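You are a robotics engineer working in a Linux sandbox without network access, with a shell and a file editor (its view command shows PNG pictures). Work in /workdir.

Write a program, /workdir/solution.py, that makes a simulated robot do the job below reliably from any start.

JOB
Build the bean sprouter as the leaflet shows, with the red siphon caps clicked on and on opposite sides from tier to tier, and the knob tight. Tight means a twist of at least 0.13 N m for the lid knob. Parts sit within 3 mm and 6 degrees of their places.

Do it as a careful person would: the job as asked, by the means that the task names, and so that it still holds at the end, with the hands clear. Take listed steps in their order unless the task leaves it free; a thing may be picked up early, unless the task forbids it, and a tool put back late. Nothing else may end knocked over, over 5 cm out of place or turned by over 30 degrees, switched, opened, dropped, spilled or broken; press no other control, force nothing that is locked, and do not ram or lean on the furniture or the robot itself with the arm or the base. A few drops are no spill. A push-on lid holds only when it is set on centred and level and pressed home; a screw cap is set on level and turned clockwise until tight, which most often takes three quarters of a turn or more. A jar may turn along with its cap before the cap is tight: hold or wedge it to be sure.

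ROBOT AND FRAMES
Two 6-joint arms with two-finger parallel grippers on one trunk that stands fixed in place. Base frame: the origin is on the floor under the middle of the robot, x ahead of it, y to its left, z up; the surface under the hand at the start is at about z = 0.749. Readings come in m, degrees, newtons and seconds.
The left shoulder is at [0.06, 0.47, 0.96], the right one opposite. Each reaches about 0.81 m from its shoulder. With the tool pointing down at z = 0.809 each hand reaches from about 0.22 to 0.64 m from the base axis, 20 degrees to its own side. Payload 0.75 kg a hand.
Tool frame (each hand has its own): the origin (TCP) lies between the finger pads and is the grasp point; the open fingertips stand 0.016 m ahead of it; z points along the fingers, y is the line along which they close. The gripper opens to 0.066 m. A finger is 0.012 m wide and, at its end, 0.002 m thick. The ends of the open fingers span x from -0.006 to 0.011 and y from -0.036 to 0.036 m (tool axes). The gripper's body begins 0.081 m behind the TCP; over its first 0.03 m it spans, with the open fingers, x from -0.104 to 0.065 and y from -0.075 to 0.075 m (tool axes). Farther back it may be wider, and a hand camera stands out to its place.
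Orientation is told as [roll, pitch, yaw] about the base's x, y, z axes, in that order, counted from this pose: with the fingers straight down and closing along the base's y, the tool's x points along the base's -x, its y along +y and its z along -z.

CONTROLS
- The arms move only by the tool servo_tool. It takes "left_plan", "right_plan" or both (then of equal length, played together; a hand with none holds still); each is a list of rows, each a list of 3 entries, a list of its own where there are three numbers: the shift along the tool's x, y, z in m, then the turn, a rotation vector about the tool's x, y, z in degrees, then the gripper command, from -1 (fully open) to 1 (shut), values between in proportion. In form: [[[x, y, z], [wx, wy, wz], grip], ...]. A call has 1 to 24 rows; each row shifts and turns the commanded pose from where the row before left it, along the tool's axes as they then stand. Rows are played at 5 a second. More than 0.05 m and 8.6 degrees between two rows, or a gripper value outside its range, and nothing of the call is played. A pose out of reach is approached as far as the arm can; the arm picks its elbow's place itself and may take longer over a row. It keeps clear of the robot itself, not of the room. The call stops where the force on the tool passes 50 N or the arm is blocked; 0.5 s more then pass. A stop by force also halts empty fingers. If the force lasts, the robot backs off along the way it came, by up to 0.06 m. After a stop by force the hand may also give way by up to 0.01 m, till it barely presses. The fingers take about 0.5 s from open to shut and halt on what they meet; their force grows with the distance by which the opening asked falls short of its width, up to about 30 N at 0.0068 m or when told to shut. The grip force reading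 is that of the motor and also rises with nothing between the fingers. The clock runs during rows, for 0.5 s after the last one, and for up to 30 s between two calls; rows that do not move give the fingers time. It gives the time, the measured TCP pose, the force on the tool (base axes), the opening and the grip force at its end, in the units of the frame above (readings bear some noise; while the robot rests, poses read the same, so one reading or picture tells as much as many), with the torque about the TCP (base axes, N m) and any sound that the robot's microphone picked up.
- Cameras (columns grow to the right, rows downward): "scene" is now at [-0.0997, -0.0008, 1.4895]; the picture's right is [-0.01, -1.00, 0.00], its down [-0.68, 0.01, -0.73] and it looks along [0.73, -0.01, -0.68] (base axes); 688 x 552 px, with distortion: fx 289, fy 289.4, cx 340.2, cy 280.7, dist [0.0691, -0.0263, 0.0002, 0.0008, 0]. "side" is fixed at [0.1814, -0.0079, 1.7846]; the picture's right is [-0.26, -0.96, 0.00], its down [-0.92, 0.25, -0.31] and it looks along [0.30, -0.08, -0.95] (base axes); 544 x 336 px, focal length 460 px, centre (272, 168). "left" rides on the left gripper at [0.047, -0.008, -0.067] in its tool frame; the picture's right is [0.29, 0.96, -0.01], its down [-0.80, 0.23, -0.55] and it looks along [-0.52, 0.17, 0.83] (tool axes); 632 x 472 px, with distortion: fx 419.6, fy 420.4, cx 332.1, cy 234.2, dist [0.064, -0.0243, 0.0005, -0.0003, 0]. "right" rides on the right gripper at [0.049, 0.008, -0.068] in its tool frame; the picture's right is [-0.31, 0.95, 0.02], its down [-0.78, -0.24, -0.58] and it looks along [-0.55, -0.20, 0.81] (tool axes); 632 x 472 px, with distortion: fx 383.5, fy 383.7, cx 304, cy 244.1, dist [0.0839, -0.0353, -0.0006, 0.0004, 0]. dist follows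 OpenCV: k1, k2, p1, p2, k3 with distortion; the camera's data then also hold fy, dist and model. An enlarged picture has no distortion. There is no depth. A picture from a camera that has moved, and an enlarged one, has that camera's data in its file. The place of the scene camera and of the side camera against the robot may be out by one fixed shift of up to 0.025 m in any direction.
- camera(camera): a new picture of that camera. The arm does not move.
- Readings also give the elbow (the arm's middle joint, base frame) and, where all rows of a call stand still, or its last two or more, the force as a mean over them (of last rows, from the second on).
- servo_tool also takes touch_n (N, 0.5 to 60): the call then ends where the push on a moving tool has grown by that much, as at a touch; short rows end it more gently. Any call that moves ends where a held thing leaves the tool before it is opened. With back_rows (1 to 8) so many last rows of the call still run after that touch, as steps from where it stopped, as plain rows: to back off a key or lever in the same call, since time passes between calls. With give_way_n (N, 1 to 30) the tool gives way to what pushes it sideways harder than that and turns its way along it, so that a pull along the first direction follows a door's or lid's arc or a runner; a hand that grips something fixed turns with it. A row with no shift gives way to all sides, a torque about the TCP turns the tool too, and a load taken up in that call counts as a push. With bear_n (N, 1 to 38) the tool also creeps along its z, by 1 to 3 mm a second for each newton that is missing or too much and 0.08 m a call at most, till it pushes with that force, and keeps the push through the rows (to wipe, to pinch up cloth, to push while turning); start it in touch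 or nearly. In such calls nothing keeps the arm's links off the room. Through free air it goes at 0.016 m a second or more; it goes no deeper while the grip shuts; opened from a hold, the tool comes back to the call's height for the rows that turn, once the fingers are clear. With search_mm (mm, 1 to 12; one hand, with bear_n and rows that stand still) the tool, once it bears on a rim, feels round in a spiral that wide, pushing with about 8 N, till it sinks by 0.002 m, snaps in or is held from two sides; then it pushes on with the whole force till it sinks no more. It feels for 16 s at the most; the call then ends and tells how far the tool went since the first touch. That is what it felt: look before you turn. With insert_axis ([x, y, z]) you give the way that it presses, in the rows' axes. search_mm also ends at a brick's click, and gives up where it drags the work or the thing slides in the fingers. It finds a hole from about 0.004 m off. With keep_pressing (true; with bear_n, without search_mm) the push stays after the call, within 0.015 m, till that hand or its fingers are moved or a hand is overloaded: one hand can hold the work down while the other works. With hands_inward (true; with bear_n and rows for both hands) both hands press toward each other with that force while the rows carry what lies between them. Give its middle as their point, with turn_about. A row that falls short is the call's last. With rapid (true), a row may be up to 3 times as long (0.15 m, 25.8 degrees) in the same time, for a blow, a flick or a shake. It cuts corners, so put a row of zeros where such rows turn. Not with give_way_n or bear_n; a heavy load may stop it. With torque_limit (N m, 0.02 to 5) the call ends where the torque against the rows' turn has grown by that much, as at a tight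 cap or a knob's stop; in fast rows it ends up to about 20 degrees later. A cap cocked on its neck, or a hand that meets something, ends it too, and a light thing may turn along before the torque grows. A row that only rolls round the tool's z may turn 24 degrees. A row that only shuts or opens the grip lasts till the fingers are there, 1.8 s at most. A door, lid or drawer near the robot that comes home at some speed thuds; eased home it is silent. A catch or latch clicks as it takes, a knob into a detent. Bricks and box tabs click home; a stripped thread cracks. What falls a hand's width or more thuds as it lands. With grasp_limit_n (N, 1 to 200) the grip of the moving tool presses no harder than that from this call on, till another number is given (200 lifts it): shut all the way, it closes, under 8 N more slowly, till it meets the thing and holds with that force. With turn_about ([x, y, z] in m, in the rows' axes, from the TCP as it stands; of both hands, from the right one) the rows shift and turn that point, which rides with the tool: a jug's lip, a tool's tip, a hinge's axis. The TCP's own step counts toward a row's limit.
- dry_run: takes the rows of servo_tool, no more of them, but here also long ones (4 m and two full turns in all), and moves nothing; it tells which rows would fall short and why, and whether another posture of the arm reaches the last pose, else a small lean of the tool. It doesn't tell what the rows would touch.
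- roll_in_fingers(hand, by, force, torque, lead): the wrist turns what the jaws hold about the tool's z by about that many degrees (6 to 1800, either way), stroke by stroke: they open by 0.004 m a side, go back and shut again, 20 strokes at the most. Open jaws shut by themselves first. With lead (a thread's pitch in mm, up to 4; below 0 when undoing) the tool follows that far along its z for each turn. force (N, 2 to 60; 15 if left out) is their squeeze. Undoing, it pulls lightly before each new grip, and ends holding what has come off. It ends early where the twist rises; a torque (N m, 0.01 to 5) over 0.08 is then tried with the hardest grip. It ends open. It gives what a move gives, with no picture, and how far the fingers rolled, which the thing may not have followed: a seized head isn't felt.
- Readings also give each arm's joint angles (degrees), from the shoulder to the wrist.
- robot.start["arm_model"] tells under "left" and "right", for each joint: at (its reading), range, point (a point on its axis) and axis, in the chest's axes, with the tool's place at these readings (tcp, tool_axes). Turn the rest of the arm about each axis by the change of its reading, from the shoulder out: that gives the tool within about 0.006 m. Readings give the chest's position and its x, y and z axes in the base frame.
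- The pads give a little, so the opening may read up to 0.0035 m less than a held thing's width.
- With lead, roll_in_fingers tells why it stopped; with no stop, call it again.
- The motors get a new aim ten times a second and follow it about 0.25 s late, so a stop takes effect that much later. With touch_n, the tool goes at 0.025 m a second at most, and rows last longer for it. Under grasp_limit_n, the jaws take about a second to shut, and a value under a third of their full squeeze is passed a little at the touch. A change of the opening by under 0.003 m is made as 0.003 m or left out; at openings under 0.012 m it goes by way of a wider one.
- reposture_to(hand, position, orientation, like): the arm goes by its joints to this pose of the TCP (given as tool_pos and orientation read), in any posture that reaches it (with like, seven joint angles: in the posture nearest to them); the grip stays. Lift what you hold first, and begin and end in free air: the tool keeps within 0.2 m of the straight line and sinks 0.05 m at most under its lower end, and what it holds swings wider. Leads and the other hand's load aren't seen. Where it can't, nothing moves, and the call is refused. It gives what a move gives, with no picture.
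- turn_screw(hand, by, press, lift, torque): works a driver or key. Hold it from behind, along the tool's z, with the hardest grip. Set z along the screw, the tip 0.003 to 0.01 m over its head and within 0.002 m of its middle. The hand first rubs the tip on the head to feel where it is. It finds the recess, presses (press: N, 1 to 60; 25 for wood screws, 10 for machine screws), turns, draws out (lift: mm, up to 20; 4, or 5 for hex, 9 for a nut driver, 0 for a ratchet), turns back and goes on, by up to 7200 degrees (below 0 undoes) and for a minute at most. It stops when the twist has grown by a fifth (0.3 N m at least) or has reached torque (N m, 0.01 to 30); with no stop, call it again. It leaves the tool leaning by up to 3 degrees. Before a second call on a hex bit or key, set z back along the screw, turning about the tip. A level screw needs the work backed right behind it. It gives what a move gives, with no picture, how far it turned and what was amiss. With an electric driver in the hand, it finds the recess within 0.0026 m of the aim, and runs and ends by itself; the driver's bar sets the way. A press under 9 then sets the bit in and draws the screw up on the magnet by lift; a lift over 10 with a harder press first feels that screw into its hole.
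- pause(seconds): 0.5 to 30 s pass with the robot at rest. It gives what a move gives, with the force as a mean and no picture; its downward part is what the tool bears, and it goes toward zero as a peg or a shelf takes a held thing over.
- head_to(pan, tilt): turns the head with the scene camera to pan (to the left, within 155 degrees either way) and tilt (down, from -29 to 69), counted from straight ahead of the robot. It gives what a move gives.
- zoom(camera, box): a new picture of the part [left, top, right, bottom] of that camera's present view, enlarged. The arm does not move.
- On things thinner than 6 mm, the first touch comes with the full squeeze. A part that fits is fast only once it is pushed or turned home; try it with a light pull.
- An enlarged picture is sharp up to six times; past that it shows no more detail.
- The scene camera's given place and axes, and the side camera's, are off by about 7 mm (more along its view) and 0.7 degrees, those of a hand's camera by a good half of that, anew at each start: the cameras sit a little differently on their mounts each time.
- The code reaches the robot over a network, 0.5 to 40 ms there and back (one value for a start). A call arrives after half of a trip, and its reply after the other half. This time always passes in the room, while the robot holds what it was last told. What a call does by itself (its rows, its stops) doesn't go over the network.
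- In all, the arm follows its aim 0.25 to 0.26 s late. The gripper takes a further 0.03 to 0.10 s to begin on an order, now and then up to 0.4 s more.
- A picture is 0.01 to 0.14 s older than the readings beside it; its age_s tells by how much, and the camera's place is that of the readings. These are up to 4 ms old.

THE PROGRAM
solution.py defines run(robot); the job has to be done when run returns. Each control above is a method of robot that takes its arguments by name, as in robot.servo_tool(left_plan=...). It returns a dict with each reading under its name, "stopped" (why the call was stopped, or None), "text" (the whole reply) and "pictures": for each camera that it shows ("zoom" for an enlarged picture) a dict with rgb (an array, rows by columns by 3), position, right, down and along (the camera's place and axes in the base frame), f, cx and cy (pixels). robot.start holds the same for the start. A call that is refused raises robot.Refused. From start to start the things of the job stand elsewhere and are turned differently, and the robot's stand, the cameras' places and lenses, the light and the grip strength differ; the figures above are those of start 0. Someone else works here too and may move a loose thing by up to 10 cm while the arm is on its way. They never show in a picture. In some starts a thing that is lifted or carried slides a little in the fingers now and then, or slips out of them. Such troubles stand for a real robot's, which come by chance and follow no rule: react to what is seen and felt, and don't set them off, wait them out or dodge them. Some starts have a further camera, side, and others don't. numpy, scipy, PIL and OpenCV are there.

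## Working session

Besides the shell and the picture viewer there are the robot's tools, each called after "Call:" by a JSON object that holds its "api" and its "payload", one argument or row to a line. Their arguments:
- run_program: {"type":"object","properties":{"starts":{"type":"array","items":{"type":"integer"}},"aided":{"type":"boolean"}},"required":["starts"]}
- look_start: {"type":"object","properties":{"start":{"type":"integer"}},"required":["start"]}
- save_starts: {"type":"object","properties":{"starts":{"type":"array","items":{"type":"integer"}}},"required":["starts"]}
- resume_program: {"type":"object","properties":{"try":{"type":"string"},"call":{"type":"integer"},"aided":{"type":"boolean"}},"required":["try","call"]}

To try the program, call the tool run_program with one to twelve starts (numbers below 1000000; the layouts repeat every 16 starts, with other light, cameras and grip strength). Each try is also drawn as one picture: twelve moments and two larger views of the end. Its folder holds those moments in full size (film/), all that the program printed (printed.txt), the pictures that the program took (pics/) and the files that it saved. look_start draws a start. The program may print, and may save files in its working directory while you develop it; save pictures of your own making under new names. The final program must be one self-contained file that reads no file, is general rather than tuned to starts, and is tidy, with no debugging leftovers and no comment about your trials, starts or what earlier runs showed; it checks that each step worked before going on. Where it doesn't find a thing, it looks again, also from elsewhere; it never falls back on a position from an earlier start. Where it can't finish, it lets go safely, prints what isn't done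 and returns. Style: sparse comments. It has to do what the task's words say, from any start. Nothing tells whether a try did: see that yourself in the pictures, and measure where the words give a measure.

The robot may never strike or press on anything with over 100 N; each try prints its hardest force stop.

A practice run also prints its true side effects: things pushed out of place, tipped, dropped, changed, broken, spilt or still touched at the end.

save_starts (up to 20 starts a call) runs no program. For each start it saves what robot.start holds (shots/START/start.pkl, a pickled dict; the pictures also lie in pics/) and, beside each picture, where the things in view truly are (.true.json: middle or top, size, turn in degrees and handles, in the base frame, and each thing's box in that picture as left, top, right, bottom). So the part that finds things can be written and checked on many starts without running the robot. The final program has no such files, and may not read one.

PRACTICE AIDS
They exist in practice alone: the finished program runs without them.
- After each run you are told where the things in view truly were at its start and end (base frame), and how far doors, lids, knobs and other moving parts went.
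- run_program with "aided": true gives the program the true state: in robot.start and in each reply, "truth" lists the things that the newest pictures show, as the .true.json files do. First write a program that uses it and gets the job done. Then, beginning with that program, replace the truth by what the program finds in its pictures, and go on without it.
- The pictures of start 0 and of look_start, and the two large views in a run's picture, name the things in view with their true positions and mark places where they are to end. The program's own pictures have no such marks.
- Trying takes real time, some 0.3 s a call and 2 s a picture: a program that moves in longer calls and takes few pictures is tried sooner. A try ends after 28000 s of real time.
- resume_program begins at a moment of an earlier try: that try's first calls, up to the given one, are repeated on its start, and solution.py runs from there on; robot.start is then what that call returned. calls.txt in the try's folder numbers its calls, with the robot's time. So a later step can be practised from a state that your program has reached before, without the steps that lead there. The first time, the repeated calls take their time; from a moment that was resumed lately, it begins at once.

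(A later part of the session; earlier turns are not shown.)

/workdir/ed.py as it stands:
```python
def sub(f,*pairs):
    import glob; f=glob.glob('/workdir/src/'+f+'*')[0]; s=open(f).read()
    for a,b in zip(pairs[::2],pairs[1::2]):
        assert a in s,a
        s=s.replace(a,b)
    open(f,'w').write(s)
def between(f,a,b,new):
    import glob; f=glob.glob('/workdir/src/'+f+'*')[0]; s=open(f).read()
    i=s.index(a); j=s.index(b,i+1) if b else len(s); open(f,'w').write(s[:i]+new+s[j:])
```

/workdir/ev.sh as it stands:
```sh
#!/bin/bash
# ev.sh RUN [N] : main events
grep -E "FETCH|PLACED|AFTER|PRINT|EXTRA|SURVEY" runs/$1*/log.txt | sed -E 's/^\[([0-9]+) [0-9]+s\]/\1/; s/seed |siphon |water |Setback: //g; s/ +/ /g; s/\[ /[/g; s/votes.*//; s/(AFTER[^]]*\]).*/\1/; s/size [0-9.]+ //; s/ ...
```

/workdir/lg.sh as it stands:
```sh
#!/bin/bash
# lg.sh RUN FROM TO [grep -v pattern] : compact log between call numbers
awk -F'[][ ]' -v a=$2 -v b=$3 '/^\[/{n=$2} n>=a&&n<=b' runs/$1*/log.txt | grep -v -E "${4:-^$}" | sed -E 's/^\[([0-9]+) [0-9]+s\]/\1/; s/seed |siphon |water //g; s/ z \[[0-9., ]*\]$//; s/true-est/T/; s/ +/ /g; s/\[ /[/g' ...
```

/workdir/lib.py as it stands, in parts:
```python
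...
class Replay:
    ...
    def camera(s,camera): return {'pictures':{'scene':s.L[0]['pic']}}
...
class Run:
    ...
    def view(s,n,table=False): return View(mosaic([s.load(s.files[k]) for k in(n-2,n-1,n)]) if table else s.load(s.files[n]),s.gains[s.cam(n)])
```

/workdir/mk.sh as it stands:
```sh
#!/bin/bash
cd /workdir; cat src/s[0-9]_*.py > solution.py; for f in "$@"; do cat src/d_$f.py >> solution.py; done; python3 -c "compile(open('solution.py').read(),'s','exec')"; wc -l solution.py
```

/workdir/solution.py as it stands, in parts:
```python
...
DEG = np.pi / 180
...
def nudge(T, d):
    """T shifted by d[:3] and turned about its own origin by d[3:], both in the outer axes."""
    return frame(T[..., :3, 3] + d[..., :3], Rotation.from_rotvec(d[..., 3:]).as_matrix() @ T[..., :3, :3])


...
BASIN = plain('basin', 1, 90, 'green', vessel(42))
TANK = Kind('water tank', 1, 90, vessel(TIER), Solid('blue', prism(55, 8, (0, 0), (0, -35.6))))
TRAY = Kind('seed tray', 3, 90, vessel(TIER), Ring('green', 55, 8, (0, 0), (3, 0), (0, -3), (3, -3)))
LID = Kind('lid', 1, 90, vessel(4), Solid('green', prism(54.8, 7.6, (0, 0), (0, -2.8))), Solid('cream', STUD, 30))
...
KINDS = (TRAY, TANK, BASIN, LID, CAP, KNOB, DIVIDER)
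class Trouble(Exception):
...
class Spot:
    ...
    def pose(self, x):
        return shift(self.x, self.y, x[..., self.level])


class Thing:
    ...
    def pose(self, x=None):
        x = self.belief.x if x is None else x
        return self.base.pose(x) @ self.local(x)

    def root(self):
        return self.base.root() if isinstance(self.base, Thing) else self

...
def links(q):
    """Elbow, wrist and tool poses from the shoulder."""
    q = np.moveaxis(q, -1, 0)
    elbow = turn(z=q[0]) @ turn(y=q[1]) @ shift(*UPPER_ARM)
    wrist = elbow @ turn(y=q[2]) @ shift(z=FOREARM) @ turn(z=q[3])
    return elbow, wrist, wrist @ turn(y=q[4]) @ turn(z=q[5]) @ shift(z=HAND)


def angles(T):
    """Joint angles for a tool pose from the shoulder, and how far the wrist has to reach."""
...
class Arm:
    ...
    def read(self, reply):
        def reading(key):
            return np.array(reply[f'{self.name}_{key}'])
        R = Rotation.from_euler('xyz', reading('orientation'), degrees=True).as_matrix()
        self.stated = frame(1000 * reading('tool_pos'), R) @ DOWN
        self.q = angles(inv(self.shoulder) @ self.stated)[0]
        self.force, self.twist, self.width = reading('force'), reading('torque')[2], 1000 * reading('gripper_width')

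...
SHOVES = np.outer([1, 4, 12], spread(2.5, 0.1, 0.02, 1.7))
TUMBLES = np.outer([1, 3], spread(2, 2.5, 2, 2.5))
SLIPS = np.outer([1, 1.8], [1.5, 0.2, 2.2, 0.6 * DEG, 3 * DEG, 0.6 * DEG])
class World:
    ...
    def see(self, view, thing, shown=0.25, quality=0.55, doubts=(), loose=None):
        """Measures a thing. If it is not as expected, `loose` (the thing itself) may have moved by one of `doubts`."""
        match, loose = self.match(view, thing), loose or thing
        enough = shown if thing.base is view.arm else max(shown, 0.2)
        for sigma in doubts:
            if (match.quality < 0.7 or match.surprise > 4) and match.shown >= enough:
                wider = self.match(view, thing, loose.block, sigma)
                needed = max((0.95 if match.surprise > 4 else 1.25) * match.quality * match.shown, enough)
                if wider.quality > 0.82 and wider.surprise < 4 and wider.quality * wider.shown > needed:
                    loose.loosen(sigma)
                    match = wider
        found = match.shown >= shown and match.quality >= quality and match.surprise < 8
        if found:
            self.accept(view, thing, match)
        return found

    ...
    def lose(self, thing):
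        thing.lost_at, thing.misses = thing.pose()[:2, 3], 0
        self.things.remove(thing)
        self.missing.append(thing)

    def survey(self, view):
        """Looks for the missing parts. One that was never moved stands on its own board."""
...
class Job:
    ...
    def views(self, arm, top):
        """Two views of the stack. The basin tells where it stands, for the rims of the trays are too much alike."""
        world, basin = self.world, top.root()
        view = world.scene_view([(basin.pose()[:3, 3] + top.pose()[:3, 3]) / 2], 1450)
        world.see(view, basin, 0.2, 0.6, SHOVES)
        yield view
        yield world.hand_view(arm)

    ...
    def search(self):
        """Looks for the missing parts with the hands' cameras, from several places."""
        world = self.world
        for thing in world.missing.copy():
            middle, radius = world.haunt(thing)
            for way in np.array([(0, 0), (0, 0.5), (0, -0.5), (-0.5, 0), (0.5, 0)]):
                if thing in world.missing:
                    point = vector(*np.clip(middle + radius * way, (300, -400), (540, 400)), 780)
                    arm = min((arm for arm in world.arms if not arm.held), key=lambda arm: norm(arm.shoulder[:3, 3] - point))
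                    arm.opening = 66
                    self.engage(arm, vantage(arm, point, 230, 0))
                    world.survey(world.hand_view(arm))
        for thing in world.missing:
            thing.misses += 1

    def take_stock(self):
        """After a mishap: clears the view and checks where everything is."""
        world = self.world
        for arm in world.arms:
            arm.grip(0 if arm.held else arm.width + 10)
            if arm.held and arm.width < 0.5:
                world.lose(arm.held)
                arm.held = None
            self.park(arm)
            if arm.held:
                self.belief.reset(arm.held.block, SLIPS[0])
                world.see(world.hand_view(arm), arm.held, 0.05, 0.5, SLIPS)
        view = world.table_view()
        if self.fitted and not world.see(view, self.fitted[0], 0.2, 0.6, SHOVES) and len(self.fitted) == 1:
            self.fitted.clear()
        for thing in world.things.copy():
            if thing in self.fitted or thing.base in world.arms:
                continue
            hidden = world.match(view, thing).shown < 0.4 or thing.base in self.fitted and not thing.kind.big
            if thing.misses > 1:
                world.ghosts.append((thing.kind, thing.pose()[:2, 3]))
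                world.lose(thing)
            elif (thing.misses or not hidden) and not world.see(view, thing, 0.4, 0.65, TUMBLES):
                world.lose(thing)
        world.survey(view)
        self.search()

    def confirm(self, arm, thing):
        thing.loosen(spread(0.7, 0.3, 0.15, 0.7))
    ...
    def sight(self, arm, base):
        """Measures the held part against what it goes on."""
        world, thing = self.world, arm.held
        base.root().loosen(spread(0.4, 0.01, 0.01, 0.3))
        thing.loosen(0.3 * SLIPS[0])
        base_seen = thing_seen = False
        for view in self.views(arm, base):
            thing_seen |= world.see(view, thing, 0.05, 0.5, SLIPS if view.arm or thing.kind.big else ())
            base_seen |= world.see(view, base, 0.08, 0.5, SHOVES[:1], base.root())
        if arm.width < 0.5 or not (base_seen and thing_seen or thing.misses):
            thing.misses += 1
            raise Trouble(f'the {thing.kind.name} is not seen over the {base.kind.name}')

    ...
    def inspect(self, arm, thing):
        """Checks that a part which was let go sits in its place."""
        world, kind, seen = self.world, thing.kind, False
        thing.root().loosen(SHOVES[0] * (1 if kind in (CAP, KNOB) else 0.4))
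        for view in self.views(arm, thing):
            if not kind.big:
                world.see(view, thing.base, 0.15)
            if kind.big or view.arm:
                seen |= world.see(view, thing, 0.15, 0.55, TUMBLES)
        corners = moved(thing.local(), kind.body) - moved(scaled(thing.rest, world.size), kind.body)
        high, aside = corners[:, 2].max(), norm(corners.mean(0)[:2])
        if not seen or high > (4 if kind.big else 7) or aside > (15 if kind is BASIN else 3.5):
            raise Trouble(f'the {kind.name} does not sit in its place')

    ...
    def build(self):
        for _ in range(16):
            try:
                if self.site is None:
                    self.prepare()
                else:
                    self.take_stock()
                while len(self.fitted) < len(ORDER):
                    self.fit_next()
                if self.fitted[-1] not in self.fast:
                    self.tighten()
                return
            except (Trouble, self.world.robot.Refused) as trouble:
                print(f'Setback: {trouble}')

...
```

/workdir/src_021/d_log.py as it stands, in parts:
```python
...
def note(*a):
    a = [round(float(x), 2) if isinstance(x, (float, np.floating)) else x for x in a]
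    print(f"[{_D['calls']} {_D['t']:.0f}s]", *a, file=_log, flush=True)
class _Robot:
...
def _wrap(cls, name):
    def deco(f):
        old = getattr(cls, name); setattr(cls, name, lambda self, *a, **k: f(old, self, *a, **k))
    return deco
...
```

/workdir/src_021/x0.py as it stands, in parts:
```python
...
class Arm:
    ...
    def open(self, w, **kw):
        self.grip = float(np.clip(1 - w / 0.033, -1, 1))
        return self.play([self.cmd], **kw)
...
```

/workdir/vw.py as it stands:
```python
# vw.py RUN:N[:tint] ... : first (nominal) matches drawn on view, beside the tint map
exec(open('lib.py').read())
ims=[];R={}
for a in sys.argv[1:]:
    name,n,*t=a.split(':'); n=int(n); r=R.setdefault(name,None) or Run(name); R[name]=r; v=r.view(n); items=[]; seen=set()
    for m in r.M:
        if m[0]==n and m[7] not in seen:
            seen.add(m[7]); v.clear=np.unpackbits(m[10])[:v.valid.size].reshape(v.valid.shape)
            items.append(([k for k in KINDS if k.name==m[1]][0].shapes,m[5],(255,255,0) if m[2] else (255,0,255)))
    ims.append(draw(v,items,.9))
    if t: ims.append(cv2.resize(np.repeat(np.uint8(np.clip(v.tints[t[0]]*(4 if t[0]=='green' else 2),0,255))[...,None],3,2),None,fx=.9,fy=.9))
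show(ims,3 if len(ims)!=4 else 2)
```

```bash
cd /workdir && cat > /tmp/e.py <<'EOF'
exec(open('ed.py').read())
sub('s5', '''        """Measures a thing. If it is not as expected, `loose` (the thing itself) may have moved by one of `doubts`."""
        match, loose = self.match(view, thing), loose or thing
''', '''        """Measures a thing and tells whether it is there (None if hidden). It, or `loose`, may have moved by `doubts`."""
        match, loose = self.match(view, thing), loose or thing
        if match.shown < shown:
            return None
''', "found = match.shown >= shown and match.quality", "found = match.quality")
between('s7', "        base_seen = thing_seen = False", "            thing.misses += 1\n            raise Trouble(f'the {thing.kind.name} is not seen", '''        seen = [(world.see(view, thing, 0.05, 0.45, SLIPS if view.arm or thing.kind.big else ()),
                 world.see(view, base, 0.08, 0.5, SHOVES[:1], base.root())) for view in self.views(arm, base)]
        if arm.width < 0.5 or not thing.misses and any(False in part and not any(part) for part in zip(*seen)):
''')
sub('s7', "seen |= world.see(view, thing, 0.15, 0.55, TUMBLES)", "seen = world.see(view, thing, 0.15, 0.55, TUMBLES) or seen")
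between('s7', "            hidden = world.match(view, thing)", "        world.survey(view)\n        self.search()\n\n    def confirm", '''            if thing.misses > 1:
                world.ghosts.append((thing.kind, thing.pose()[:2, 3]))
                world.lose(thing)
            elif thing.kind.big or thing.base not in self.fitted:
                seen = world.see(view, thing, 0.4, 0.65, TUMBLES)
                if not seen and (thing.misses or seen is not None):
                    world.lose(thing)
''')
EOF
python3 /tmp/e.py; cat > src/d_drop.py <<'EOF'


_F = dict(rng=None, arm=None, cut=None, done=0, KINDS=(TRAY, TANK, LID, BASIN), P=0.45, MAX=3)
_getattr = _Robot.__getattr__
def _faulty(s, name):
    call = _getattr(s, name)
    def servo(**k):
        if _F['arm'] is None: return call(**k)
        (key, rows), = k.items(); arm, _F['arm'] = _F['arm'], None
        n = int(_F['rng'].integers(3, len(rows) + 1)); rows = [list(r) for r in rows[:n]]
        for r in rows[-3:]: r[2] = 1 - (arm.width + 14) / 33
        T = links(arm.aim)[2]
        for r in rows: T = T @ nudge(np.eye(4), np.r_[1000 * np.array(r[0]), DEG * np.array(r[1])])
        _F['cut'] = angles(T)[0]; r = call(**{key: rows}); note('PRINT INJECTED', arm.held.kind.name, 'row', n, 'of', len(k[key]))
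        return dict(r, stopped='injected drop')
    return servo if name == 'servo_tool' else call
_Robot.__getattr__ = _faulty
@_wrap(Arm, 'travel')
def _(old, self, *a):
    if _F['rng'] is None: _F['rng'] = np.random.default_rng(int(self.robot.start['pictures']['scene']['rgb'].sum()))
    if self.held and self.held.kind in _F['KINDS'] and _F['done'] < _F['MAX'] and not hasattr(self.held, 'dropped') and _F['rng'].random() < _F['P']:
        _F['arm'] = self; _F['done'] += 1; self.held.dropped = True
    try: return old(self, *a)
    finally:
        if _F['cut'] is not None: self.aim, self.adrift, _F['cut'] = _F['cut'], False, None
@_wrap(World, 'table_view')
def _(old, self):
    v = old(self); self.robot.camera(camera='scene')
    note('PRINT TILTED', [(t['name'], np.round(1000 * np.array(t['centre'])), t['tilt']) for t in _D['truth'] if t['name'] in _NAMES and t['tilt'] > 2])
    return v
EOF
./mk.sh log drop && sed -i 's/for _ in range(16):/for _ in range(7):/' solution.py
```

```text
1497 solution.py
```

Call:
{"api": "run_program", "payload": {
  "starts": [56,57,58,59,60,61,62,63],
  "aided": true
}}

```text
start 56: the program ran to its end; ended at 921 s after 917 calls; force stops 0; side effects: none; picture: runs/022_start56/film.png
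truly, at the start (base frame, m): sprouter basin middle [0.531, 0.052, 0.782], turned 104.0 degrees; seed tray middle [0.387, 0.336, 0.801], turned 97.0 degrees; seed divider middle [0.587, -0.273, 0.792], turned -62.0 degrees; seed tray middle [0.558, 0.35, 0.801], turned -160.0 degrees; seed divider middle [0.605, -0.317, 0.792], turned 106.0 degrees; seed tray middle [0.584, 0.199, 0.801], turned 96.0 degrees; seed divider middle [0.587, -0.374, 0.792], turned -76.0 degrees; water tank middle [0.431, 0.183, 0.801], turned 9.0 degrees; sprouter lid middle [0.416, -0.393, 0.795], turned -63.0 degrees; siphon cap middle [0.443, -0.212, 0.789], turned -12.0 degrees; siphon cap middle [0.427, -0.284, 0.789], turned -132.0 degrees; siphon cap middle [0.481, -0.216, 0.789], turned 102.0 degrees; siphon cap middle [0.467, -0.297, 0.789], turned -162.0 degrees; lid knob middle [0.556, -0.434, 0.789], turned -58.0 degrees; seed tray board middle [0.487, 0.268, 0.768], turned -84.0 degrees; fittings board middle [0.526, -0.341, 0.773], turned -94.0 degrees
truly, at the end (base frame, m): sprouter basin middle [0.394, -0.08, 0.782], turned 90.0 degrees; seed tray middle [0.393, -0.081, 0.897], turned 88.0 degrees; seed divider middle [0.393, -0.068, 0.86], turned -91.0 degrees; seed tray middle [0.393, -0.081, 0.86], turned -91.0 degrees; seed divider middle [0.392, -0.094, 0.897], turned 88.0 degrees; seed tray middle [0.393, -0.08, 0.823], turned 90.0 degrees; seed divider middle [0.393, -0.092, 0.823], turned -90.0 degrees; water tank middle [0.393, -0.081, 0.934], turned -92.0 degrees; sprouter lid middle [0.393, -0.081, 0.966], turned -3.0 degrees; siphon cap middle [0.394, -0.052, 0.894], turned 0.0 degrees; siphon cap middle [0.394, -0.051, 0.82], turned -106.0 degrees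; siphon cap middle [0.392, -0.11, 0.931], turned 132.0 degrees; siphon cap middle [0.393, -0.11, 0.857], turned -138.0 degrees; lid knob middle [0.393, -0.081, 0.981], turned 162.0 degrees; kitchen scale tare button middle [0.392, 0.532, 0.776], slid to -0.0 (shut 0.0, open 0.002); kitchen scale middle [0.475, 0.592, 0.766], turned -86.0 degrees
truly, parts that move: kitchen scale tare button slides from 0 (shut) to 2 (open) mm: -0 at the start, -0 to -0 on the way, -0 at the end
Setback: the left arm was stopped: injected drop
Setback: the divider is not seen over the seed tray
Setback: the left arm was stopped: injected drop
Setback: the siphon cap does not sit in its place
Setback: the lid does not sit in its place
The sprouter is built.

start 57: the program ran to its end; ended at 317 s after 249 calls; force stops 0; side effects: sprout tray2 was dropped, not set down; picture: runs/022_start57/film.png
truly, at the start (base frame, m): sprouter basin middle [0.469, -0.155, 0.777], turned -163.0 degrees; seed tray middle [0.515, 0.222, 0.795], turned 166.0 degrees; seed divider middle [0.543, -0.307, 0.787], turned 112.0 degrees; seed tray middle [0.387, 0.234, 0.795], turned -112.0 degrees; seed divider middle [0.513, -0.372, 0.787], turned 123.0 degrees; seed tray middle [0.515, 0.082, 0.795], turned -56.0 degrees; seed divider middle [0.55, -0.404, 0.787], turned 112.0 degrees; water tank middle [0.379, -0.457, 0.794], turned -129.0 degrees; sprouter lid middle [0.371, 0.085, 0.79], turned 93.0 degrees; siphon cap middle [0.335, -0.311, 0.784], turned -55.0 degrees; siphon cap middle [0.369, -0.357, 0.784], turned -11.0 degrees; siphon cap middle [0.405, -0.31, 0.784], turned 82.0 degrees; siphon cap middle [0.4, -0.339, 0.784], turned -21.0 degrees; lid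 knob middle [0.521, -0.493, 0.784], turned 59.0 degrees; seed tray board middle [0.451, 0.163, 0.764], turned -99.0 degrees; fittings board middle [0.46, -0.405, 0.769], turned -83.0 degrees
truly, at the end (base frame, m): sprouter basin middle [0.346, -0.072, 0.777], turned 178.0 degrees; seed tray middle [0.515, 0.222, 0.795], turned 166.0 degrees; seed divider middle [0.543, -0.307, 0.787], turned 112.0 degrees; seed tray middle [0.346, -0.072, 0.815], turned -91.0 degrees; seed divider middle [0.513, -0.372, 0.787], turned 123.0 degrees; seed tray middle [0.471, -0.03, 0.785], turned -97.0 degrees; seed divider middle [0.55, -0.404, 0.787], turned 112.0 degrees; water tank middle [0.379, -0.457, 0.794], turned -129.0 degrees; sprouter lid middle [0.371, 0.085, 0.79], turned 93.0 degrees; siphon cap middle [0.335, -0.311, 0.784], turned -55.0 degrees; siphon cap middle [0.369, -0.357, 0.784], turned -11.0 degrees; siphon cap middle [0.405, -0.31, 0.784], turned 82.0 degrees; siphon cap middle [0.4, -0.339, 0.784], turned -21.0 degrees; lid knob middle [0.521, -0.493, 0.784], turned 59.0 degrees; kitchen scale tare button middle [0.351, 0.463, 0.773], slid to -0.0 (shut 0.0, open 0.002); kitchen scale middle [0.437, 0.518, 0.763], turned -90.0 degrees
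truly, parts that move: kitchen scale tare button slides from 0 (shut) to 2 (open) mm: -0 at the start, -0 to -0 on the way, -0 at the end
Setback: the right arm was stopped: injected drop
Setback: the left arm was stopped: injected drop
Setback: the left arm was stopped: injected drop
Setback: something is in the way of the seed tray
Setback: something is in the way of the seed tray
Setback: something is in the way of the seed tray
Setback: something is in the way of the seed tray
Not done: fit the seed tray, fit the divider, fit the siphon cap, fit the seed tray, fit the divider, fit the siphon cap, fit the seed tray, fit the divider, fit the siphon cap, fit the water tank, fit the siphon cap, fit the lid, fit the lid knob

start 58: the program ran to its end; ended at 665 s after 639 calls; force stops 0; side effects: none; picture: runs/022_start58/film.png
truly, at the start (base frame, m): sprouter basin middle [0.398, 0.054, 0.773], turned 128.0 degrees; seed tray middle [0.303, -0.273, 0.79], turned -179.0 degrees; seed divider middle [0.412, -0.14, 0.782], turned 109.0 degrees; seed tray middle [0.314, 0.391, 0.792], turned 165.0 degrees; seed divider middle [0.435, -0.198, 0.782], turned 87.0 degrees; seed tray middle [0.471, 0.334, 0.792], turned -100.0 degrees; seed divider middle [0.438, -0.237, 0.782], turned 61.0 degrees; water tank middle [0.417, 0.215, 0.792], turned 176.0 degrees; sprouter lid middle [0.297, 0.239, 0.787], turned 86.0 degrees; siphon cap middle [0.268, -0.108, 0.779], turned 35.0 degrees; siphon cap middle [0.252, -0.189, 0.779], turned -89.0 degrees; siphon cap middle [0.304, -0.138, 0.779], turned -60.0 degrees; siphon cap middle [0.306, -0.191, 0.779], turned 130.0 degrees; lid knob middle [0.4, -0.29, 0.779], turned -168.0 degrees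; fittings board middle [0.356, -0.214, 0.764], turned -89.0 degrees; seed tray board middle [0.38, 0.293, 0.761], turned -100.0 degrees
truly, at the end (base frame, m): sprouter basin middle [0.286, -0.002, 0.773], turned 91.0 degrees; seed tray middle [0.287, -0.003, 0.878], turned -90.0 degrees; seed divider middle [0.287, 0.009, 0.81], turned 91.0 degrees; seed tray middle [0.287, -0.003, 0.844], turned 90.0 degrees; seed divider middle [0.288, 0.009, 0.878], turned 90.0 degrees; seed tray middle [0.287, -0.002, 0.81], turned -89.0 degrees; water tank middle [0.288, -0.003, 0.912], turned 90.0 degrees; sprouter lid middle [0.338, 0.261, 0.787], turned -17.0 degrees; siphon cap middle [0.288, 0.024, 0.909], turned 62.0 degrees; siphon cap middle [0.287, -0.029, 0.807], turned -79.0 degrees; siphon cap middle [0.287, -0.029, 0.875], turned -55.0 degrees; siphon cap middle [0.287, 0.024, 0.841], turned 147.0 degrees; lid knob middle [0.4, -0.29, 0.779], turned -168.0 degrees; kitchen scale tare button middle [0.253, 0.634, 0.769], slid to -0.0 (shut 0.0, open 0.002); porridge oats box middle [0.508, -0.603, 0.861], turned -28.0 degrees; kitchen scale middle [0.353, 0.653, 0.759], turned -112.0 degrees
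truly, parts that move: kitchen scale tare button slides from 0 (shut) to 2 (open) mm: -0 at the start, -0 to -0 on the way, -0 at the end
Setback: the right arm was stopped: injected drop
Setback: the left arm was stopped: injected drop
Setback: the left arm was stopped: injected drop
Setback: no lid was found
Setback: no lid was found
Setback: no lid was found
Setback: no lid was found
Not done: fit the lid, fit the lid knob

start 59: the program ran to its end; ended at 870 s after 862 calls; force stops 0; side effects: none; picture: runs/022_start59/film.png
truly, at the start (base frame, m): sprouter basin middle [0.461, 0.086, 0.769], turned 45.0 degrees; seed tray middle [0.356, 0.299, 0.785], turned -72.0 degrees; seed divider middle [0.464, -0.182, 0.779], turned -119.0 degrees; seed tray middle [0.357, 0.468, 0.785], turned 4.0 degrees; seed divider middle [0.483, -0.238, 0.779], turned -117.0 degrees; seed tray middle [0.5, 0.297, 0.785], turned 172.0 degrees; seed divider middle [0.491, -0.293, 0.779], turned 74.0 degrees; water tank middle [0.485, 0.434, 0.785], turned 88.0 degrees; sprouter lid middle [0.335, -0.341, 0.781], turned 104.0 degrees; siphon cap middle [0.315, -0.175, 0.776], turned -7.0 degrees; siphon cap middle [0.314, -0.205, 0.776], turned 3.0 degrees; siphon cap middle [0.379, -0.159, 0.776], turned -169.0 degrees; siphon cap middle [0.373, -0.232, 0.776], turned 156.0 degrees; lid knob middle [0.501, -0.35, 0.776], turned -15.0 degrees; fittings board middle [0.415, -0.271, 0.76], turned -89.0 degrees; seed tray board middle [0.422, 0.385, 0.754], turned -90.0 degrees
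truly, at the end (base frame, m): sprouter basin middle [0.318, -0.032, 0.769], turned -2.0 degrees; seed tray middle [0.318, -0.033, 0.88], turned -93.0 degrees; seed divider middle [0.319, -0.02, 0.808], turned -92.0 degrees; seed tray middle [0.318, -0.032, 0.808], turned -92.0 degrees; seed divider middle [0.318, -0.044, 0.844], turned -93.0 degrees; seed tray middle [0.318, -0.033, 0.844], turned 87.0 degrees; seed divider middle [0.318, -0.021, 0.88], turned 87.0 degrees; water tank middle [0.317, -0.033, 0.916], turned 87.0 degrees; sprouter lid middle [0.317, -0.034, 0.947], turned 87.0 degrees; siphon cap middle [0.319, -0.005, 0.913], turned 9.0 degrees; siphon cap middle [0.316, -0.061, 0.877], turned 10.0 degrees; siphon cap middle [0.317, -0.06, 0.805], turned -164.0 degrees; siphon cap middle [0.319, -0.005, 0.841], turned 176.0 degrees; lid knob middle [0.317, -0.034, 0.962], turned -82.0 degrees; kitchen scale tare button middle [0.321, 0.594, 0.764], slid to -0.0 (shut 0.0, open 0.002); kitchen scale middle [0.406, 0.651, 0.753], turned -89.0 degrees
truly, parts that move: kitchen scale tare button slides from 0 (shut) to 2 (open) mm: -0 at the start, -0 to -0 on the way, -0 at the end
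Setback: the left arm was stopped: injected drop
Setback: the left arm was stopped: injected drop
Setback: the right arm was stopped: injected drop
The sprouter is built.

start 60: the program ran to its end; ended at 917 s after 907 calls; force stops 0; side effects: none; picture: runs/022_start60/film.png
truly, at the start (base frame, m): sprouter basin middle [0.434, 0.033, 0.773], turned 30.0 degrees; seed tray middle [0.316, -0.364, 0.791], turned -82.0 degrees; seed divider middle [0.437, -0.237, 0.783], turned -58.0 degrees; seed tray middle [0.386, 0.322, 0.793], turned -171.0 degrees; seed divider middle [0.429, -0.288, 0.783], turned 123.0 degrees; seed tray middle [0.54, 0.355, 0.793], turned 81.0 degrees; seed divider middle [0.432, -0.349, 0.783], turned 90.0 degrees; water tank middle [0.53, 0.204, 0.793], turned -72.0 degrees; sprouter lid middle [0.401, 0.192, 0.788], turned 102.0 degrees; siphon cap middle [0.237, -0.228, 0.78], turned -32.0 degrees; siphon cap middle [0.258, -0.267, 0.78], turned 123.0 degrees; siphon cap middle [0.31, -0.229, 0.78], turned 138.0 degrees; siphon cap middle [0.356, -0.255, 0.78], turned -36.0 degrees; lid knob middle [0.433, -0.404, 0.78], turned -10.0 degrees; fittings board middle [0.378, -0.317, 0.764], turned -85.0 degrees; seed tray board middle [0.465, 0.269, 0.761], turned -87.0 degrees
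truly, at the end (base frame, m): sprouter basin middle [0.294, -0.032, 0.773], turned -1.0 degrees; seed tray middle [0.293, -0.033, 0.848], turned -92.0 degrees; seed divider middle [0.294, -0.02, 0.848], turned -93.0 degrees; seed tray middle [0.293, -0.032, 0.812], turned 88.0 degrees; seed divider middle [0.291, -0.044, 0.883], turned 87.0 degrees; seed tray middle [0.293, -0.033, 0.883], turned 87.0 degrees; seed divider middle [0.293, -0.044, 0.812], turned 88.0 degrees; water tank middle [0.292, -0.033, 0.919], turned -93.0 degrees; sprouter lid middle [0.292, -0.033, 0.949], turned 86.0 degrees; siphon cap middle [0.291, -0.061, 0.916], turned -31.0 degrees; siphon cap middle [0.294, -0.005, 0.881], turned 135.0 degrees; siphon cap middle [0.294, -0.004, 0.809], turned 160.0 degrees; siphon cap middle [0.292, -0.06, 0.845], turned -25.0 degrees; lid knob middle [0.292, -0.033, 0.964], turned -145.0 degrees; kitchen scale tare button middle [0.402, 0.589, 0.769], slid to -0.0 (shut 0.0, open 0.002); porridge oats box middle [0.535, -0.647, 0.866], turned -57.0 degrees
truly, parts that move: kitchen scale tare button slides from 0 (shut) to 2 (open) mm: -0 at the start, -0 to -0 on the way, -0 at the end
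Setback: the left arm was stopped: injected drop
Setback: the left arm was stopped: injected drop
Setback: the left arm was stopped: injected drop
The sprouter is built.

start 61: the program ran to its end; ended at 399 s after 341 calls; force stops 0; side effects: sprout tray2 is still touched; picture: runs/022_start61/film.png
truly, at the start (base frame, m): sprouter basin middle [0.43, -0.012, 0.777], turned 89.0 degrees; seed tray middle [0.478, 0.389, 0.794], turned -15.0 degrees; seed divider middle [0.452, -0.216, 0.786], turned 155.0 degrees; seed tray middle [0.307, 0.383, 0.794], turned 167.0 degrees; seed divider middle [0.48, -0.286, 0.786], turned 106.0 degrees; seed tray middle [0.468, 0.251, 0.794], turned 89.0 degrees; seed divider middle [0.475, -0.342, 0.786], turned -106.0 degrees; water tank middle [0.355, -0.391, 0.794], turned 89.0 degrees; sprouter lid middle [0.335, 0.241, 0.789], turned 17.0 degrees; siphon cap middle [0.295, -0.209, 0.784], turned -142.0 degrees; siphon cap middle [0.328, -0.266, 0.784], turned 137.0 degrees; siphon cap middle [0.348, -0.234, 0.784], turned 24.0 degrees; siphon cap middle [0.354, -0.28, 0.784], turned 101.0 degrees; lid knob middle [0.47, -0.388, 0.784], turned -112.0 degrees; fittings board middle [0.412, -0.31, 0.768], turned -81.0 degrees; seed tray board middle [0.406, 0.31, 0.764], turned -90.0 degrees
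truly, at the end (base frame, m): sprouter basin middle [0.289, -0.031, 0.777], turned 88.0 degrees; seed tray middle [0.289, -0.032, 0.814], turned -92.0 degrees; seed divider middle [0.452, -0.217, 0.786], turned 155.0 degrees; seed tray middle [0.239, 0.153, 0.791], turned -77.0 degrees; seed divider middle [0.48, -0.287, 0.786], turned 106.0 degrees; seed tray middle [0.326, 0.083, 0.803], turned 120.0 degrees; seed divider middle [0.289, -0.02, 0.814], turned -92.0 degrees; water tank middle [0.354, -0.392, 0.794], turned 89.0 degrees; sprouter lid middle [0.333, 0.245, 0.789], turned 17.0 degrees; siphon cap middle [0.288, -0.059, 0.811], turned -129.0 degrees; siphon cap middle [0.328, -0.267, 0.784], turned 136.0 degrees; siphon cap middle [0.348, -0.234, 0.784], turned 24.0 degrees; siphon cap middle [0.354, -0.28, 0.784], turned 101.0 degrees; lid knob middle [0.47, -0.389, 0.784], turned -112.0 degrees; kitchen scale tare button middle [0.277, 0.593, 0.773], slid to -0.0 (shut 0.0, open 0.002); kitchen scale middle [0.36, 0.652, 0.763], turned -87.0 degrees
truly, parts that move: kitchen scale tare button slides from 0 (shut) to 2 (open) mm: -0 at the start, -0 to -0 on the way, -0 at the end
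Setback: the right arm was stopped: injected drop
Setback: the left arm was stopped: injected drop
Setback: the seed tray is not where it was
Setback: the left arm was stopped: injected drop
Setback: the fingers did not get round the seed tray
Setback: something is in the way of the seed tray
Setback: something is in the way of the seed tray
Not done: fit the seed tray, fit the divider, fit the siphon cap, fit the seed tray, fit the divider, fit the siphon cap, fit the water tank, fit the siphon cap, fit the lid, fit the lid knob

start 62: the program ran to its end; ended at 866 s after 800 calls; force stops 0; side effects: none; picture: runs/022_start62/film.png
truly, at the start (base frame, m): sprouter basin middle [0.547, -0.011, 0.772], turned 46.0 degrees; seed tray middle [0.414, -0.349, 0.789], turned -116.0 degrees; seed divider middle [0.551, -0.214, 0.782], turned -101.0 degrees; seed tray middle [0.384, 0.343, 0.792], turned -146.0 degrees; seed divider middle [0.569, -0.283, 0.782], turned 88.0 degrees; seed tray middle [0.394, 0.18, 0.792], turned 7.0 degrees; seed divider middle [0.588, -0.32, 0.782], turned 73.0 degrees; water tank middle [0.548, 0.192, 0.792], turned -118.0 degrees; sprouter lid middle [0.535, 0.329, 0.787], turned -7.0 degrees; siphon cap middle [0.408, -0.202, 0.779], turned -47.0 degrees; siphon cap middle [0.39, -0.233, 0.779], turned -17.0 degrees; siphon cap middle [0.442, -0.218, 0.779], turned 146.0 degrees; siphon cap middle [0.448, -0.247, 0.779], turned -66.0 degrees; lid knob middle [0.554, -0.411, 0.779], turned -145.0 degrees; fittings board middle [0.497, -0.308, 0.764], turned -92.0 degrees; seed tray board middle [0.465, 0.268, 0.76], turned -89.0 degrees
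truly, at the end (base frame, m): sprouter basin middle [0.369, -0.058, 0.772], turned -5.0 degrees; seed tray middle [0.368, -0.059, 0.844], turned -95.0 degrees; seed divider middle [0.368, -0.07, 0.81], turned -95.0 degrees; seed tray middle [0.368, -0.059, 0.879], turned 84.0 degrees; seed divider middle [0.368, -0.07, 0.879], turned 84.0 degrees; seed tray middle [0.369, -0.059, 0.81], turned 85.0 degrees; seed divider middle [0.369, -0.047, 0.844], turned 85.0 degrees; water tank middle [0.368, -0.059, 0.913], turned -97.0 degrees; sprouter lid middle [0.368, -0.059, 0.943], turned -98.0 degrees; siphon cap middle [0.365, -0.086, 0.911], turned -39.0 degrees; siphon cap middle [0.371, -0.032, 0.807], turned -5.0 degrees; siphon cap middle [0.371, -0.033, 0.876], turned 168.0 degrees; siphon cap middle [0.366, -0.086, 0.841], turned -88.0 degrees; lid knob middle [0.368, -0.059, 0.957], turned 34.0 degrees; kitchen scale tare button middle [0.363, 0.53, 0.768], slid to -0.0 (shut 0.0, open 0.002); kitchen scale middle [0.445, 0.59, 0.758], turned -86.0 degrees
truly, parts that move: kitchen scale tare button slides from 0 (shut) to 2 (open) mm: -0 at the start, -0 to -0 on the way, -0 at the end
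Setback: the left arm was stopped: stopped in row 7 (left hand): the held thing left the tool; the commanded pose is now the measured one
Setback: the left arm was stopped: injected drop
Setback: the left arm was stopped: injected drop
The sprouter is built.

start 63: the program ran to its end; ended at 503 s after 464 calls; force stops 0; side effects: none; picture: runs/022_start63/film.png
truly, at the start (base frame, m): sprouter basin middle [0.454, -0.054, 0.777], turned 9.0 degrees; seed tray middle [0.385, 0.127, 0.796], turned 90.0 degrees; seed divider middle [0.503, -0.175, 0.786], turned 64.0 degrees; seed tray middle [0.356, 0.273, 0.796], turned -163.0 degrees; seed divider middle [0.524, -0.224, 0.786], turned 97.0 degrees; seed tray middle [0.502, 0.293, 0.796], turned 160.0 degrees; seed divider middle [0.53, -0.272, 0.786], turned 83.0 degrees; water tank middle [0.516, 0.149, 0.796], turned -156.0 degrees; sprouter lid middle [0.383, -0.322, 0.788], turned 177.0 degrees; siphon cap middle [0.356, -0.163, 0.783], turned 156.0 degrees; siphon cap middle [0.357, -0.232, 0.783], turned 128.0 degrees; siphon cap middle [0.403, -0.142, 0.783], turned -70.0 degrees; siphon cap middle [0.413, -0.201, 0.783], turned 159.0 degrees; lid knob middle [0.498, -0.342, 0.783], turned -89.0 degrees; seed tray board middle [0.44, 0.218, 0.765], turned -79.0 degrees; fittings board middle [0.458, -0.259, 0.768], turned -83.0 degrees
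truly, at the end (base frame, m): sprouter basin middle [0.337, -0.031, 0.777], turned 2.0 degrees; seed tray middle [0.337, -0.03, 0.813], turned -88.0 degrees; seed divider middle [0.337, -0.02, 0.813], turned 92.0 degrees; seed tray middle [0.337, -0.03, 0.847], turned 91.0 degrees; seed divider middle [0.337, -0.041, 0.847], turned 91.0 degrees; seed tray middle [0.429, 0.017, 0.804], turned 92.0 degrees; seed divider middle [0.53, -0.272, 0.786], turned 83.0 degrees; water tank middle [0.516, 0.149, 0.796], turned -156.0 degrees; sprouter lid middle [0.383, -0.322, 0.788], turned 177.0 degrees; siphon cap middle [0.356, -0.163, 0.783], turned 156.0 degrees; siphon cap middle [0.336, -0.004, 0.844], turned 154.0 degrees; siphon cap middle [0.337, -0.057, 0.81], turned -58.0 degrees; siphon cap middle [0.413, -0.201, 0.783], turned 159.0 degrees; lid knob middle [0.498, -0.342, 0.783], turned -89.0 degrees; kitchen scale tare button middle [0.347, 0.591, 0.773], slid to -0.0 (shut 0.0, open 0.002); kitchen scale middle [0.432, 0.648, 0.763], turned -89.0 degrees
truly, parts that move: kitchen scale tare button slides from 0 (shut) to 2 (open) mm: -0 at the start, -0 to -0 on the way, -0 at the end
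Setback: the left arm was stopped: injected drop
Setback: the left arm was stopped: injected drop
Setback: the left arm was stopped: injected drop
Setback: something is in the way of the seed tray
Setback: something is in the way of the seed tray
Setback: no seed tray was found
Setback: no seed tray was found
Not done: fit the seed tray, fit the divider, fit the siphon cap, fit the water tank, fit the siphon cap, fit the lid, fit the lid knob
```

```bash
cd /workdir
for s in 56 57 58 59 60 61 62 63; do echo == $s; ./ev.sh 022_start$s | grep -E "PRINT|SURVEY" | grep -v -E "injected drop|TILTED \[\]|^[0-9] |found 0 \[\] missing \[\]" | sed -E 's/PRINT |array|SURVEY v[0-9]+ |missing \[\]//g; s/[(),'"'"']//g' | awk '{k=$0; sub(/^[0-9]+ /,"",k)} k!=p{printf "%s; ", $0} {p=k}' | cut -c1-900; echo; done
```

```text
== 56
234 INJECTED tray row 13 of 17; 241 found 1 [tray [516. 60. 799.]] ; 299 the divider is not seen over the tray; 394 INJECTED tray row 7 of 17; 401 found 1 [tray [402. 332. 821.]] ; 624 the cap does not sit in its place; 731 the lid does not sit in its place; 917 The sprouter is built.; 

== 57
41 INJECTED basin row 8 of 10; 48 found 1 [basin [393. -97. 795.]] ; 91 INJECTED tray row 13 of 14; 98 found 0 [] missing [tray]; 125 INJECTED tray row 8 of 11; 132 TILTED [tray [475. -27. 787.] 13]; 132 found 1 [tray [477. -28. 801.]] missing [tray]; 134 found 0 [] missing [tray]; 161 something is in the way of the tray; 169 found 0 [] missing [tray]; 184 something is in the way of the tray; 192 found 0 [] missing [tray]; 207 something is in the way of the tray; 215 found 0 [] missing [tray]; 230 something is in the way of the tray; 249 Not done: fit the tray fit the divider fit the cap fit the tray fit the divider fit the cap fit the tray fit the ; 

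== 58
315 INJECTED tray row 8 of 17; 322 found 1 [tray [309. -232. 810.]] ; 462 INJECTED tank row 4 of 18; 469 found 1 [tank [420. 217. 811.]] ; 562 INJECTED lid row 13 of 14; 569 TILTED [sprouter lid [338. 261. 787.] 158]; 569 found 0 [] missing [lid]; 581 no lid was found; 588 TILTED [sprouter lid [338. 261. 787.] 158]; 588 found 0 [] missing [lid]; 600 no lid was found; 607 TILTED [sprouter lid [338. 261. 787.] 158]; 607 found 0 [] missing [lid]; 619 no lid was found; 626 TILTED [sprouter lid [338. 261. 787.] 158]; 626 found 0 [] missing [lid]; 638 no lid was found; 639 Not done: fit the lid fit the lid knob; 

== 59
222 INJECTED tray row 7 of 16; 229 found 1 [tray [498. 270. 806.]] ; 373 INJECTED tray row 6 of 14; 380 found 1 [tray [349. 294. 806.]] ; 623 INJECTED lid row 12 of 16; 630 found 1 [lid [365. -202. 779.]] ; 862 The sprouter is built.; 

== 60
43 INJECTED basin row 4 of 11; 50 found 1 [basin [433. 41. 793.]] ; 398 INJECTED tray row 14 of 18; 405 found 1 [tray [445. 49. 789.]] ; 571 INJECTED tank row 6 of 15; 578 found 1 [tank [534. 216. 810.]] ; 907 The sprouter is built.; 

== 61
42 INJECTED basin row 7 of 11; 49 found 1 [basin [391. -8. 796.]] ; 92 INJECTED tray row 13 of 19; 99 found 1 [tray [359. 111. 792.]] ; 217 the tray is not where it was; 224 found 1 [tray [464. 344. 814.]] ; 239 INJECTED tray row 16 of 16; 246 found 0 [] missing [tray]; 268 the fingers did not get round the tray; 275 found 0 [] missing [tray]; 308 something is in the way of the tray; 317 TILTED [tray [276. 574. 1033.] 11]; 317 found 0 [] missing [tray]; 334 something is in the way of the tray; 341 Not done: fit the tray fit the divider fit the cap fit the tray fit the divider fit the cap fit the tank fit the ; 

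== 62
305 the left arm was stopped: stopped in row 7 left hand: the held thing left the tool; the commanded pose is now the meas; 312 found 1 [tray [373. 339. 811.]] ; 326 INJECTED tray row 3 of 22; 333 found 1 [tray [373. 340. 810.]] ; 469 INJECTED tank row 11 of 14; 476 found 1 [tank [455. 50. 790.]] ; 800 The sprouter is built.; 

== 63
72 INJECTED tray row 4 of 15; 79 found 1 [tray [351. 276. 812.]] ; 94 INJECTED tray row 3 of 15; 102 found 1 [tray [376. 129. 813.]] ; 241 INJECTED tray row 13 of 14; 248 TILTED [tray [421. 12. 807.] 70]; 248 found 0 [] missing [tray]; 281 something is in the way of the tray; 289 TILTED [tray [421. 12. 807.] 69]; 289 found 0 [] missing [tray]; 306 something is in the way of the tray; 314 TILTED [tray [421. 12. 807.] 68]; 314 found 0 [] missing [tray]; 444 no tray was found; 451 TILTED [tray [429. 17. 804.] 54]; 451 found 0 [] missing [tray]; 463 no tray was found; 464 Not done: fit the tray fit the divider fit the cap fit the tank fit the cap fit the lid fit the lid knob; 
```

```bash
cd /workdir && W=140 ./lg.sh 022_start56 288 299 "lower|settle|basin| tray q"; W=250 ./lg.sh 022_start56 606 625 "settle|basin" ; W=250 ./lg.sh 022_start56 714 732 "settle|basin"; python3 vw.py 022_start56:299:cream 022_start56:624:red
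```

```text
291 v291 right divider held q1.00 s0.29 z0.6 [-0.08 -0.22 0.41 -0.32 -0.36 0.16] T [-8.9 -7.7 2. ] yaw -1.0 tilt 0/0.1
291 width 1.9
293 v293 scene divider held q0.55 s0.29 z0.4 [0.31 -0.1 0.13 -0.08 0.01 -0.1 ] T [-7. -6. 1.] yaw -0.6 tilt 1/0.4
294 v294 right divider held q0.34 s0.29 z0.8 [0.01 0.26 0.07 0.21 -0.18 0.08] T [-7.3 -6.2 0.8] yaw -0.4 tilt 1/0.4
294 v294 right divider held q0.29 s0.31 z1.2 [0.07 1.28 -1.55 1.34 0.05 0.03] T [-7.3 -6.2 0.8] yaw -0.4 tilt 1/0.4
294 v294 right divider held q0.31 s0.26 z2.1 [0.32 -5.12 0.23 -2.1 0.21 0.36] T [-7.3 -6.2 0.8] yaw -0.4 tilt 1/0.4
298 v298 scene divider held q0.42 s0.31 z1.2 [-0.24 0.41 -1.01 -0.12 -0.16 0.07] T [-7.1 -5.6 1.3] yaw -0.4 tilt 1/0.1
299 v299 right divider held q0.43 s0.30 z0.6 [-0.02 0.34 0.27 -0.56 -0.1 0.03] T [-7. -5.6 1.2] yaw -0.4 tilt 1/0.1
299 v299 right divider held q0.47 s0.30 z0.4 [-0.03 0.49 0.43 -0.97 -0.05 0. ] T [-7. -5.6 1.2] yaw -0.4 tilt 1/0.1
299 v299 right divider held q0.47 s0.30 z0.2 [-0.02 0.52 0.48 -1.07 -0.04 0. ] T [-7. -5.6 1.2] yaw -0.4 tilt 1/0.1
299 PLACED divider [-0.34 0.59 43.56 -0.01 0.01 -0.05] slip [-0.35 -0.06 -0.42 -0.06 -0.48 -0.05]
299 PRINT Setback: the divider is not seen over the tray
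606 lower (0.8,-0.7,3.6|0.3|1N2) (0.8,-0.7,2.5|0.4|2N2) (0.1,-0.2,-0.7|0.2|2N3)
612 lower (-0.4,-0.3,16.7|0.1|3N2) (-0.7,0.5,13.1|0.3|1N2) (-0.4,0.7,12.8|0.2|2N1) (-0.0,1.0,10.6|0.1|2N1) (-0.2,0.7,8.0|0.1|1N1) (0.3,1.1,7.4|0.1|10N1)
612 PLACED cap [0.27 1.07 1.4 0.06 -0.07 0.09] slip [0.36 0.03 -0.16 0.38 -0.42 0.03]
619 press (0.2,0.0,-0.0|0.4|16N2) (0.1,-0.1,0.1|0.4|15N1) (0.1,-0.1,0.1|0.4|16N1) (0.1,-0.1,-0.2|0.4|21N1) (0.1,-0.2,-0.1|0.4|22N1) (-0.4,-0.4,-1.6|0.4|22N2) (-1.0,-1.0,-4.7|0.2|25N5)
623 v623 scene tank q0.39 s0.87 z2.5 [-0.02 0.71 0.14 0.02 0.03 0.15] T [-5.1 -2.9 0.6] yaw 0.6 tilt 0/0.1
624 v624 right tank q0.37 s0.41 z4.6 [-0.23 1.89 -0.11 0.19 -0.02 0.53] T [-5.1 -2.9 0.6] yaw 0.6 tilt 0/0.1
624 v624 right cap q1.00 s1.00 z5.3 [3.41 1.97 -0.5 0.91 -0.46 0.45] T [-3.8 -2.7 2.8] yaw 21.6 tilt 0/0.1
624 v624 right cap q0.99 s1.00 z2.2 [3.77 2.61 0.92 0.1 0.21 -0.16] T [-3.8 -2.7 2.8] yaw 21.6 tilt 0/0.1
624 AFTER cap [-2.73 2.65 -0.5 -0.24 0.17 -0.02] 
624 PRINT Setback: the cap does not sit in its place
715 v715 scene lid held q0.93 s0.52 z2.9 [-0.39 -1.78 1.02 0.59 0.13 -0.07] T [-4. -6.3 3.3] yaw -0.2 tilt 0/0.4
715 v715 scene tank q0.66 s0.41 z0.3 [-0.05 -0.06 0.01 0. 0. -0.05] T [-7. -2.7 1.2] yaw -0.4 tilt 0/0.1
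715 v715 scene tank q1.00 s0.56 z1.1 [-2.79 0.02 -0.08 0. -0.01 -0.14] T [-7. -2.7 1.2] yaw -0.4 tilt 0/0.1
716 v716 right lid held q0.99 s0.52 z2.1 [-0.04 0.15 -0.77 -0.54 -0.13 -0.01] T [-5.2 -6.1 2.2] yaw -0.1 tilt 0/0.9
717 lower (2.1,-0.6,0.1|0.2|1N10)
726 lower (-0.7,0.7,11.9|0.2|-0N6) (-0.9,1.3,9.7|0.4|0N7) (-0.3,1.0,8.8|0.4|-2N1) (-0.7,0.5,6.9|0.3|1N6) (-0.2,0.7,5.5|0.5|7N7) (-0.2,0.6,5.6|0.9|8N7) (-0.1,0.7,5.5|1.2|10N5)
726 PLACED lid [0.17 1.1 -0.51 0.89 -0.67 0.31] slip [0.47 -0.07 6.82 -0.03 0.22 0.03]
730 v730 scene lid q1.00 s1.00 z5.1 [3.22 -1.14 -0.28 0.32 -0.05 0.12] T [-7. -1.8 2.5] yaw -0.4 tilt 0/0.1
730 v730 scene lid q1.00 s1.00 z1.7 [3.18 -1.59 -0.72 0.27 0. 0.11] T [-7. -1.8 2.5] yaw -0.4 tilt 0/0.1
731 v731 right lid q1.00 s0.65 z3.2 [0.56 0.95 -0.95 0.32 0.02 -0.01] T [-7.2 -5.4 1.9] yaw -0.5 tilt 0/0.2
731 AFTER lid [-3.35 0.54 0.27 -0.18 -0.14 0.05] 
731 PRINT Setback: the lid does not sit in its place
```

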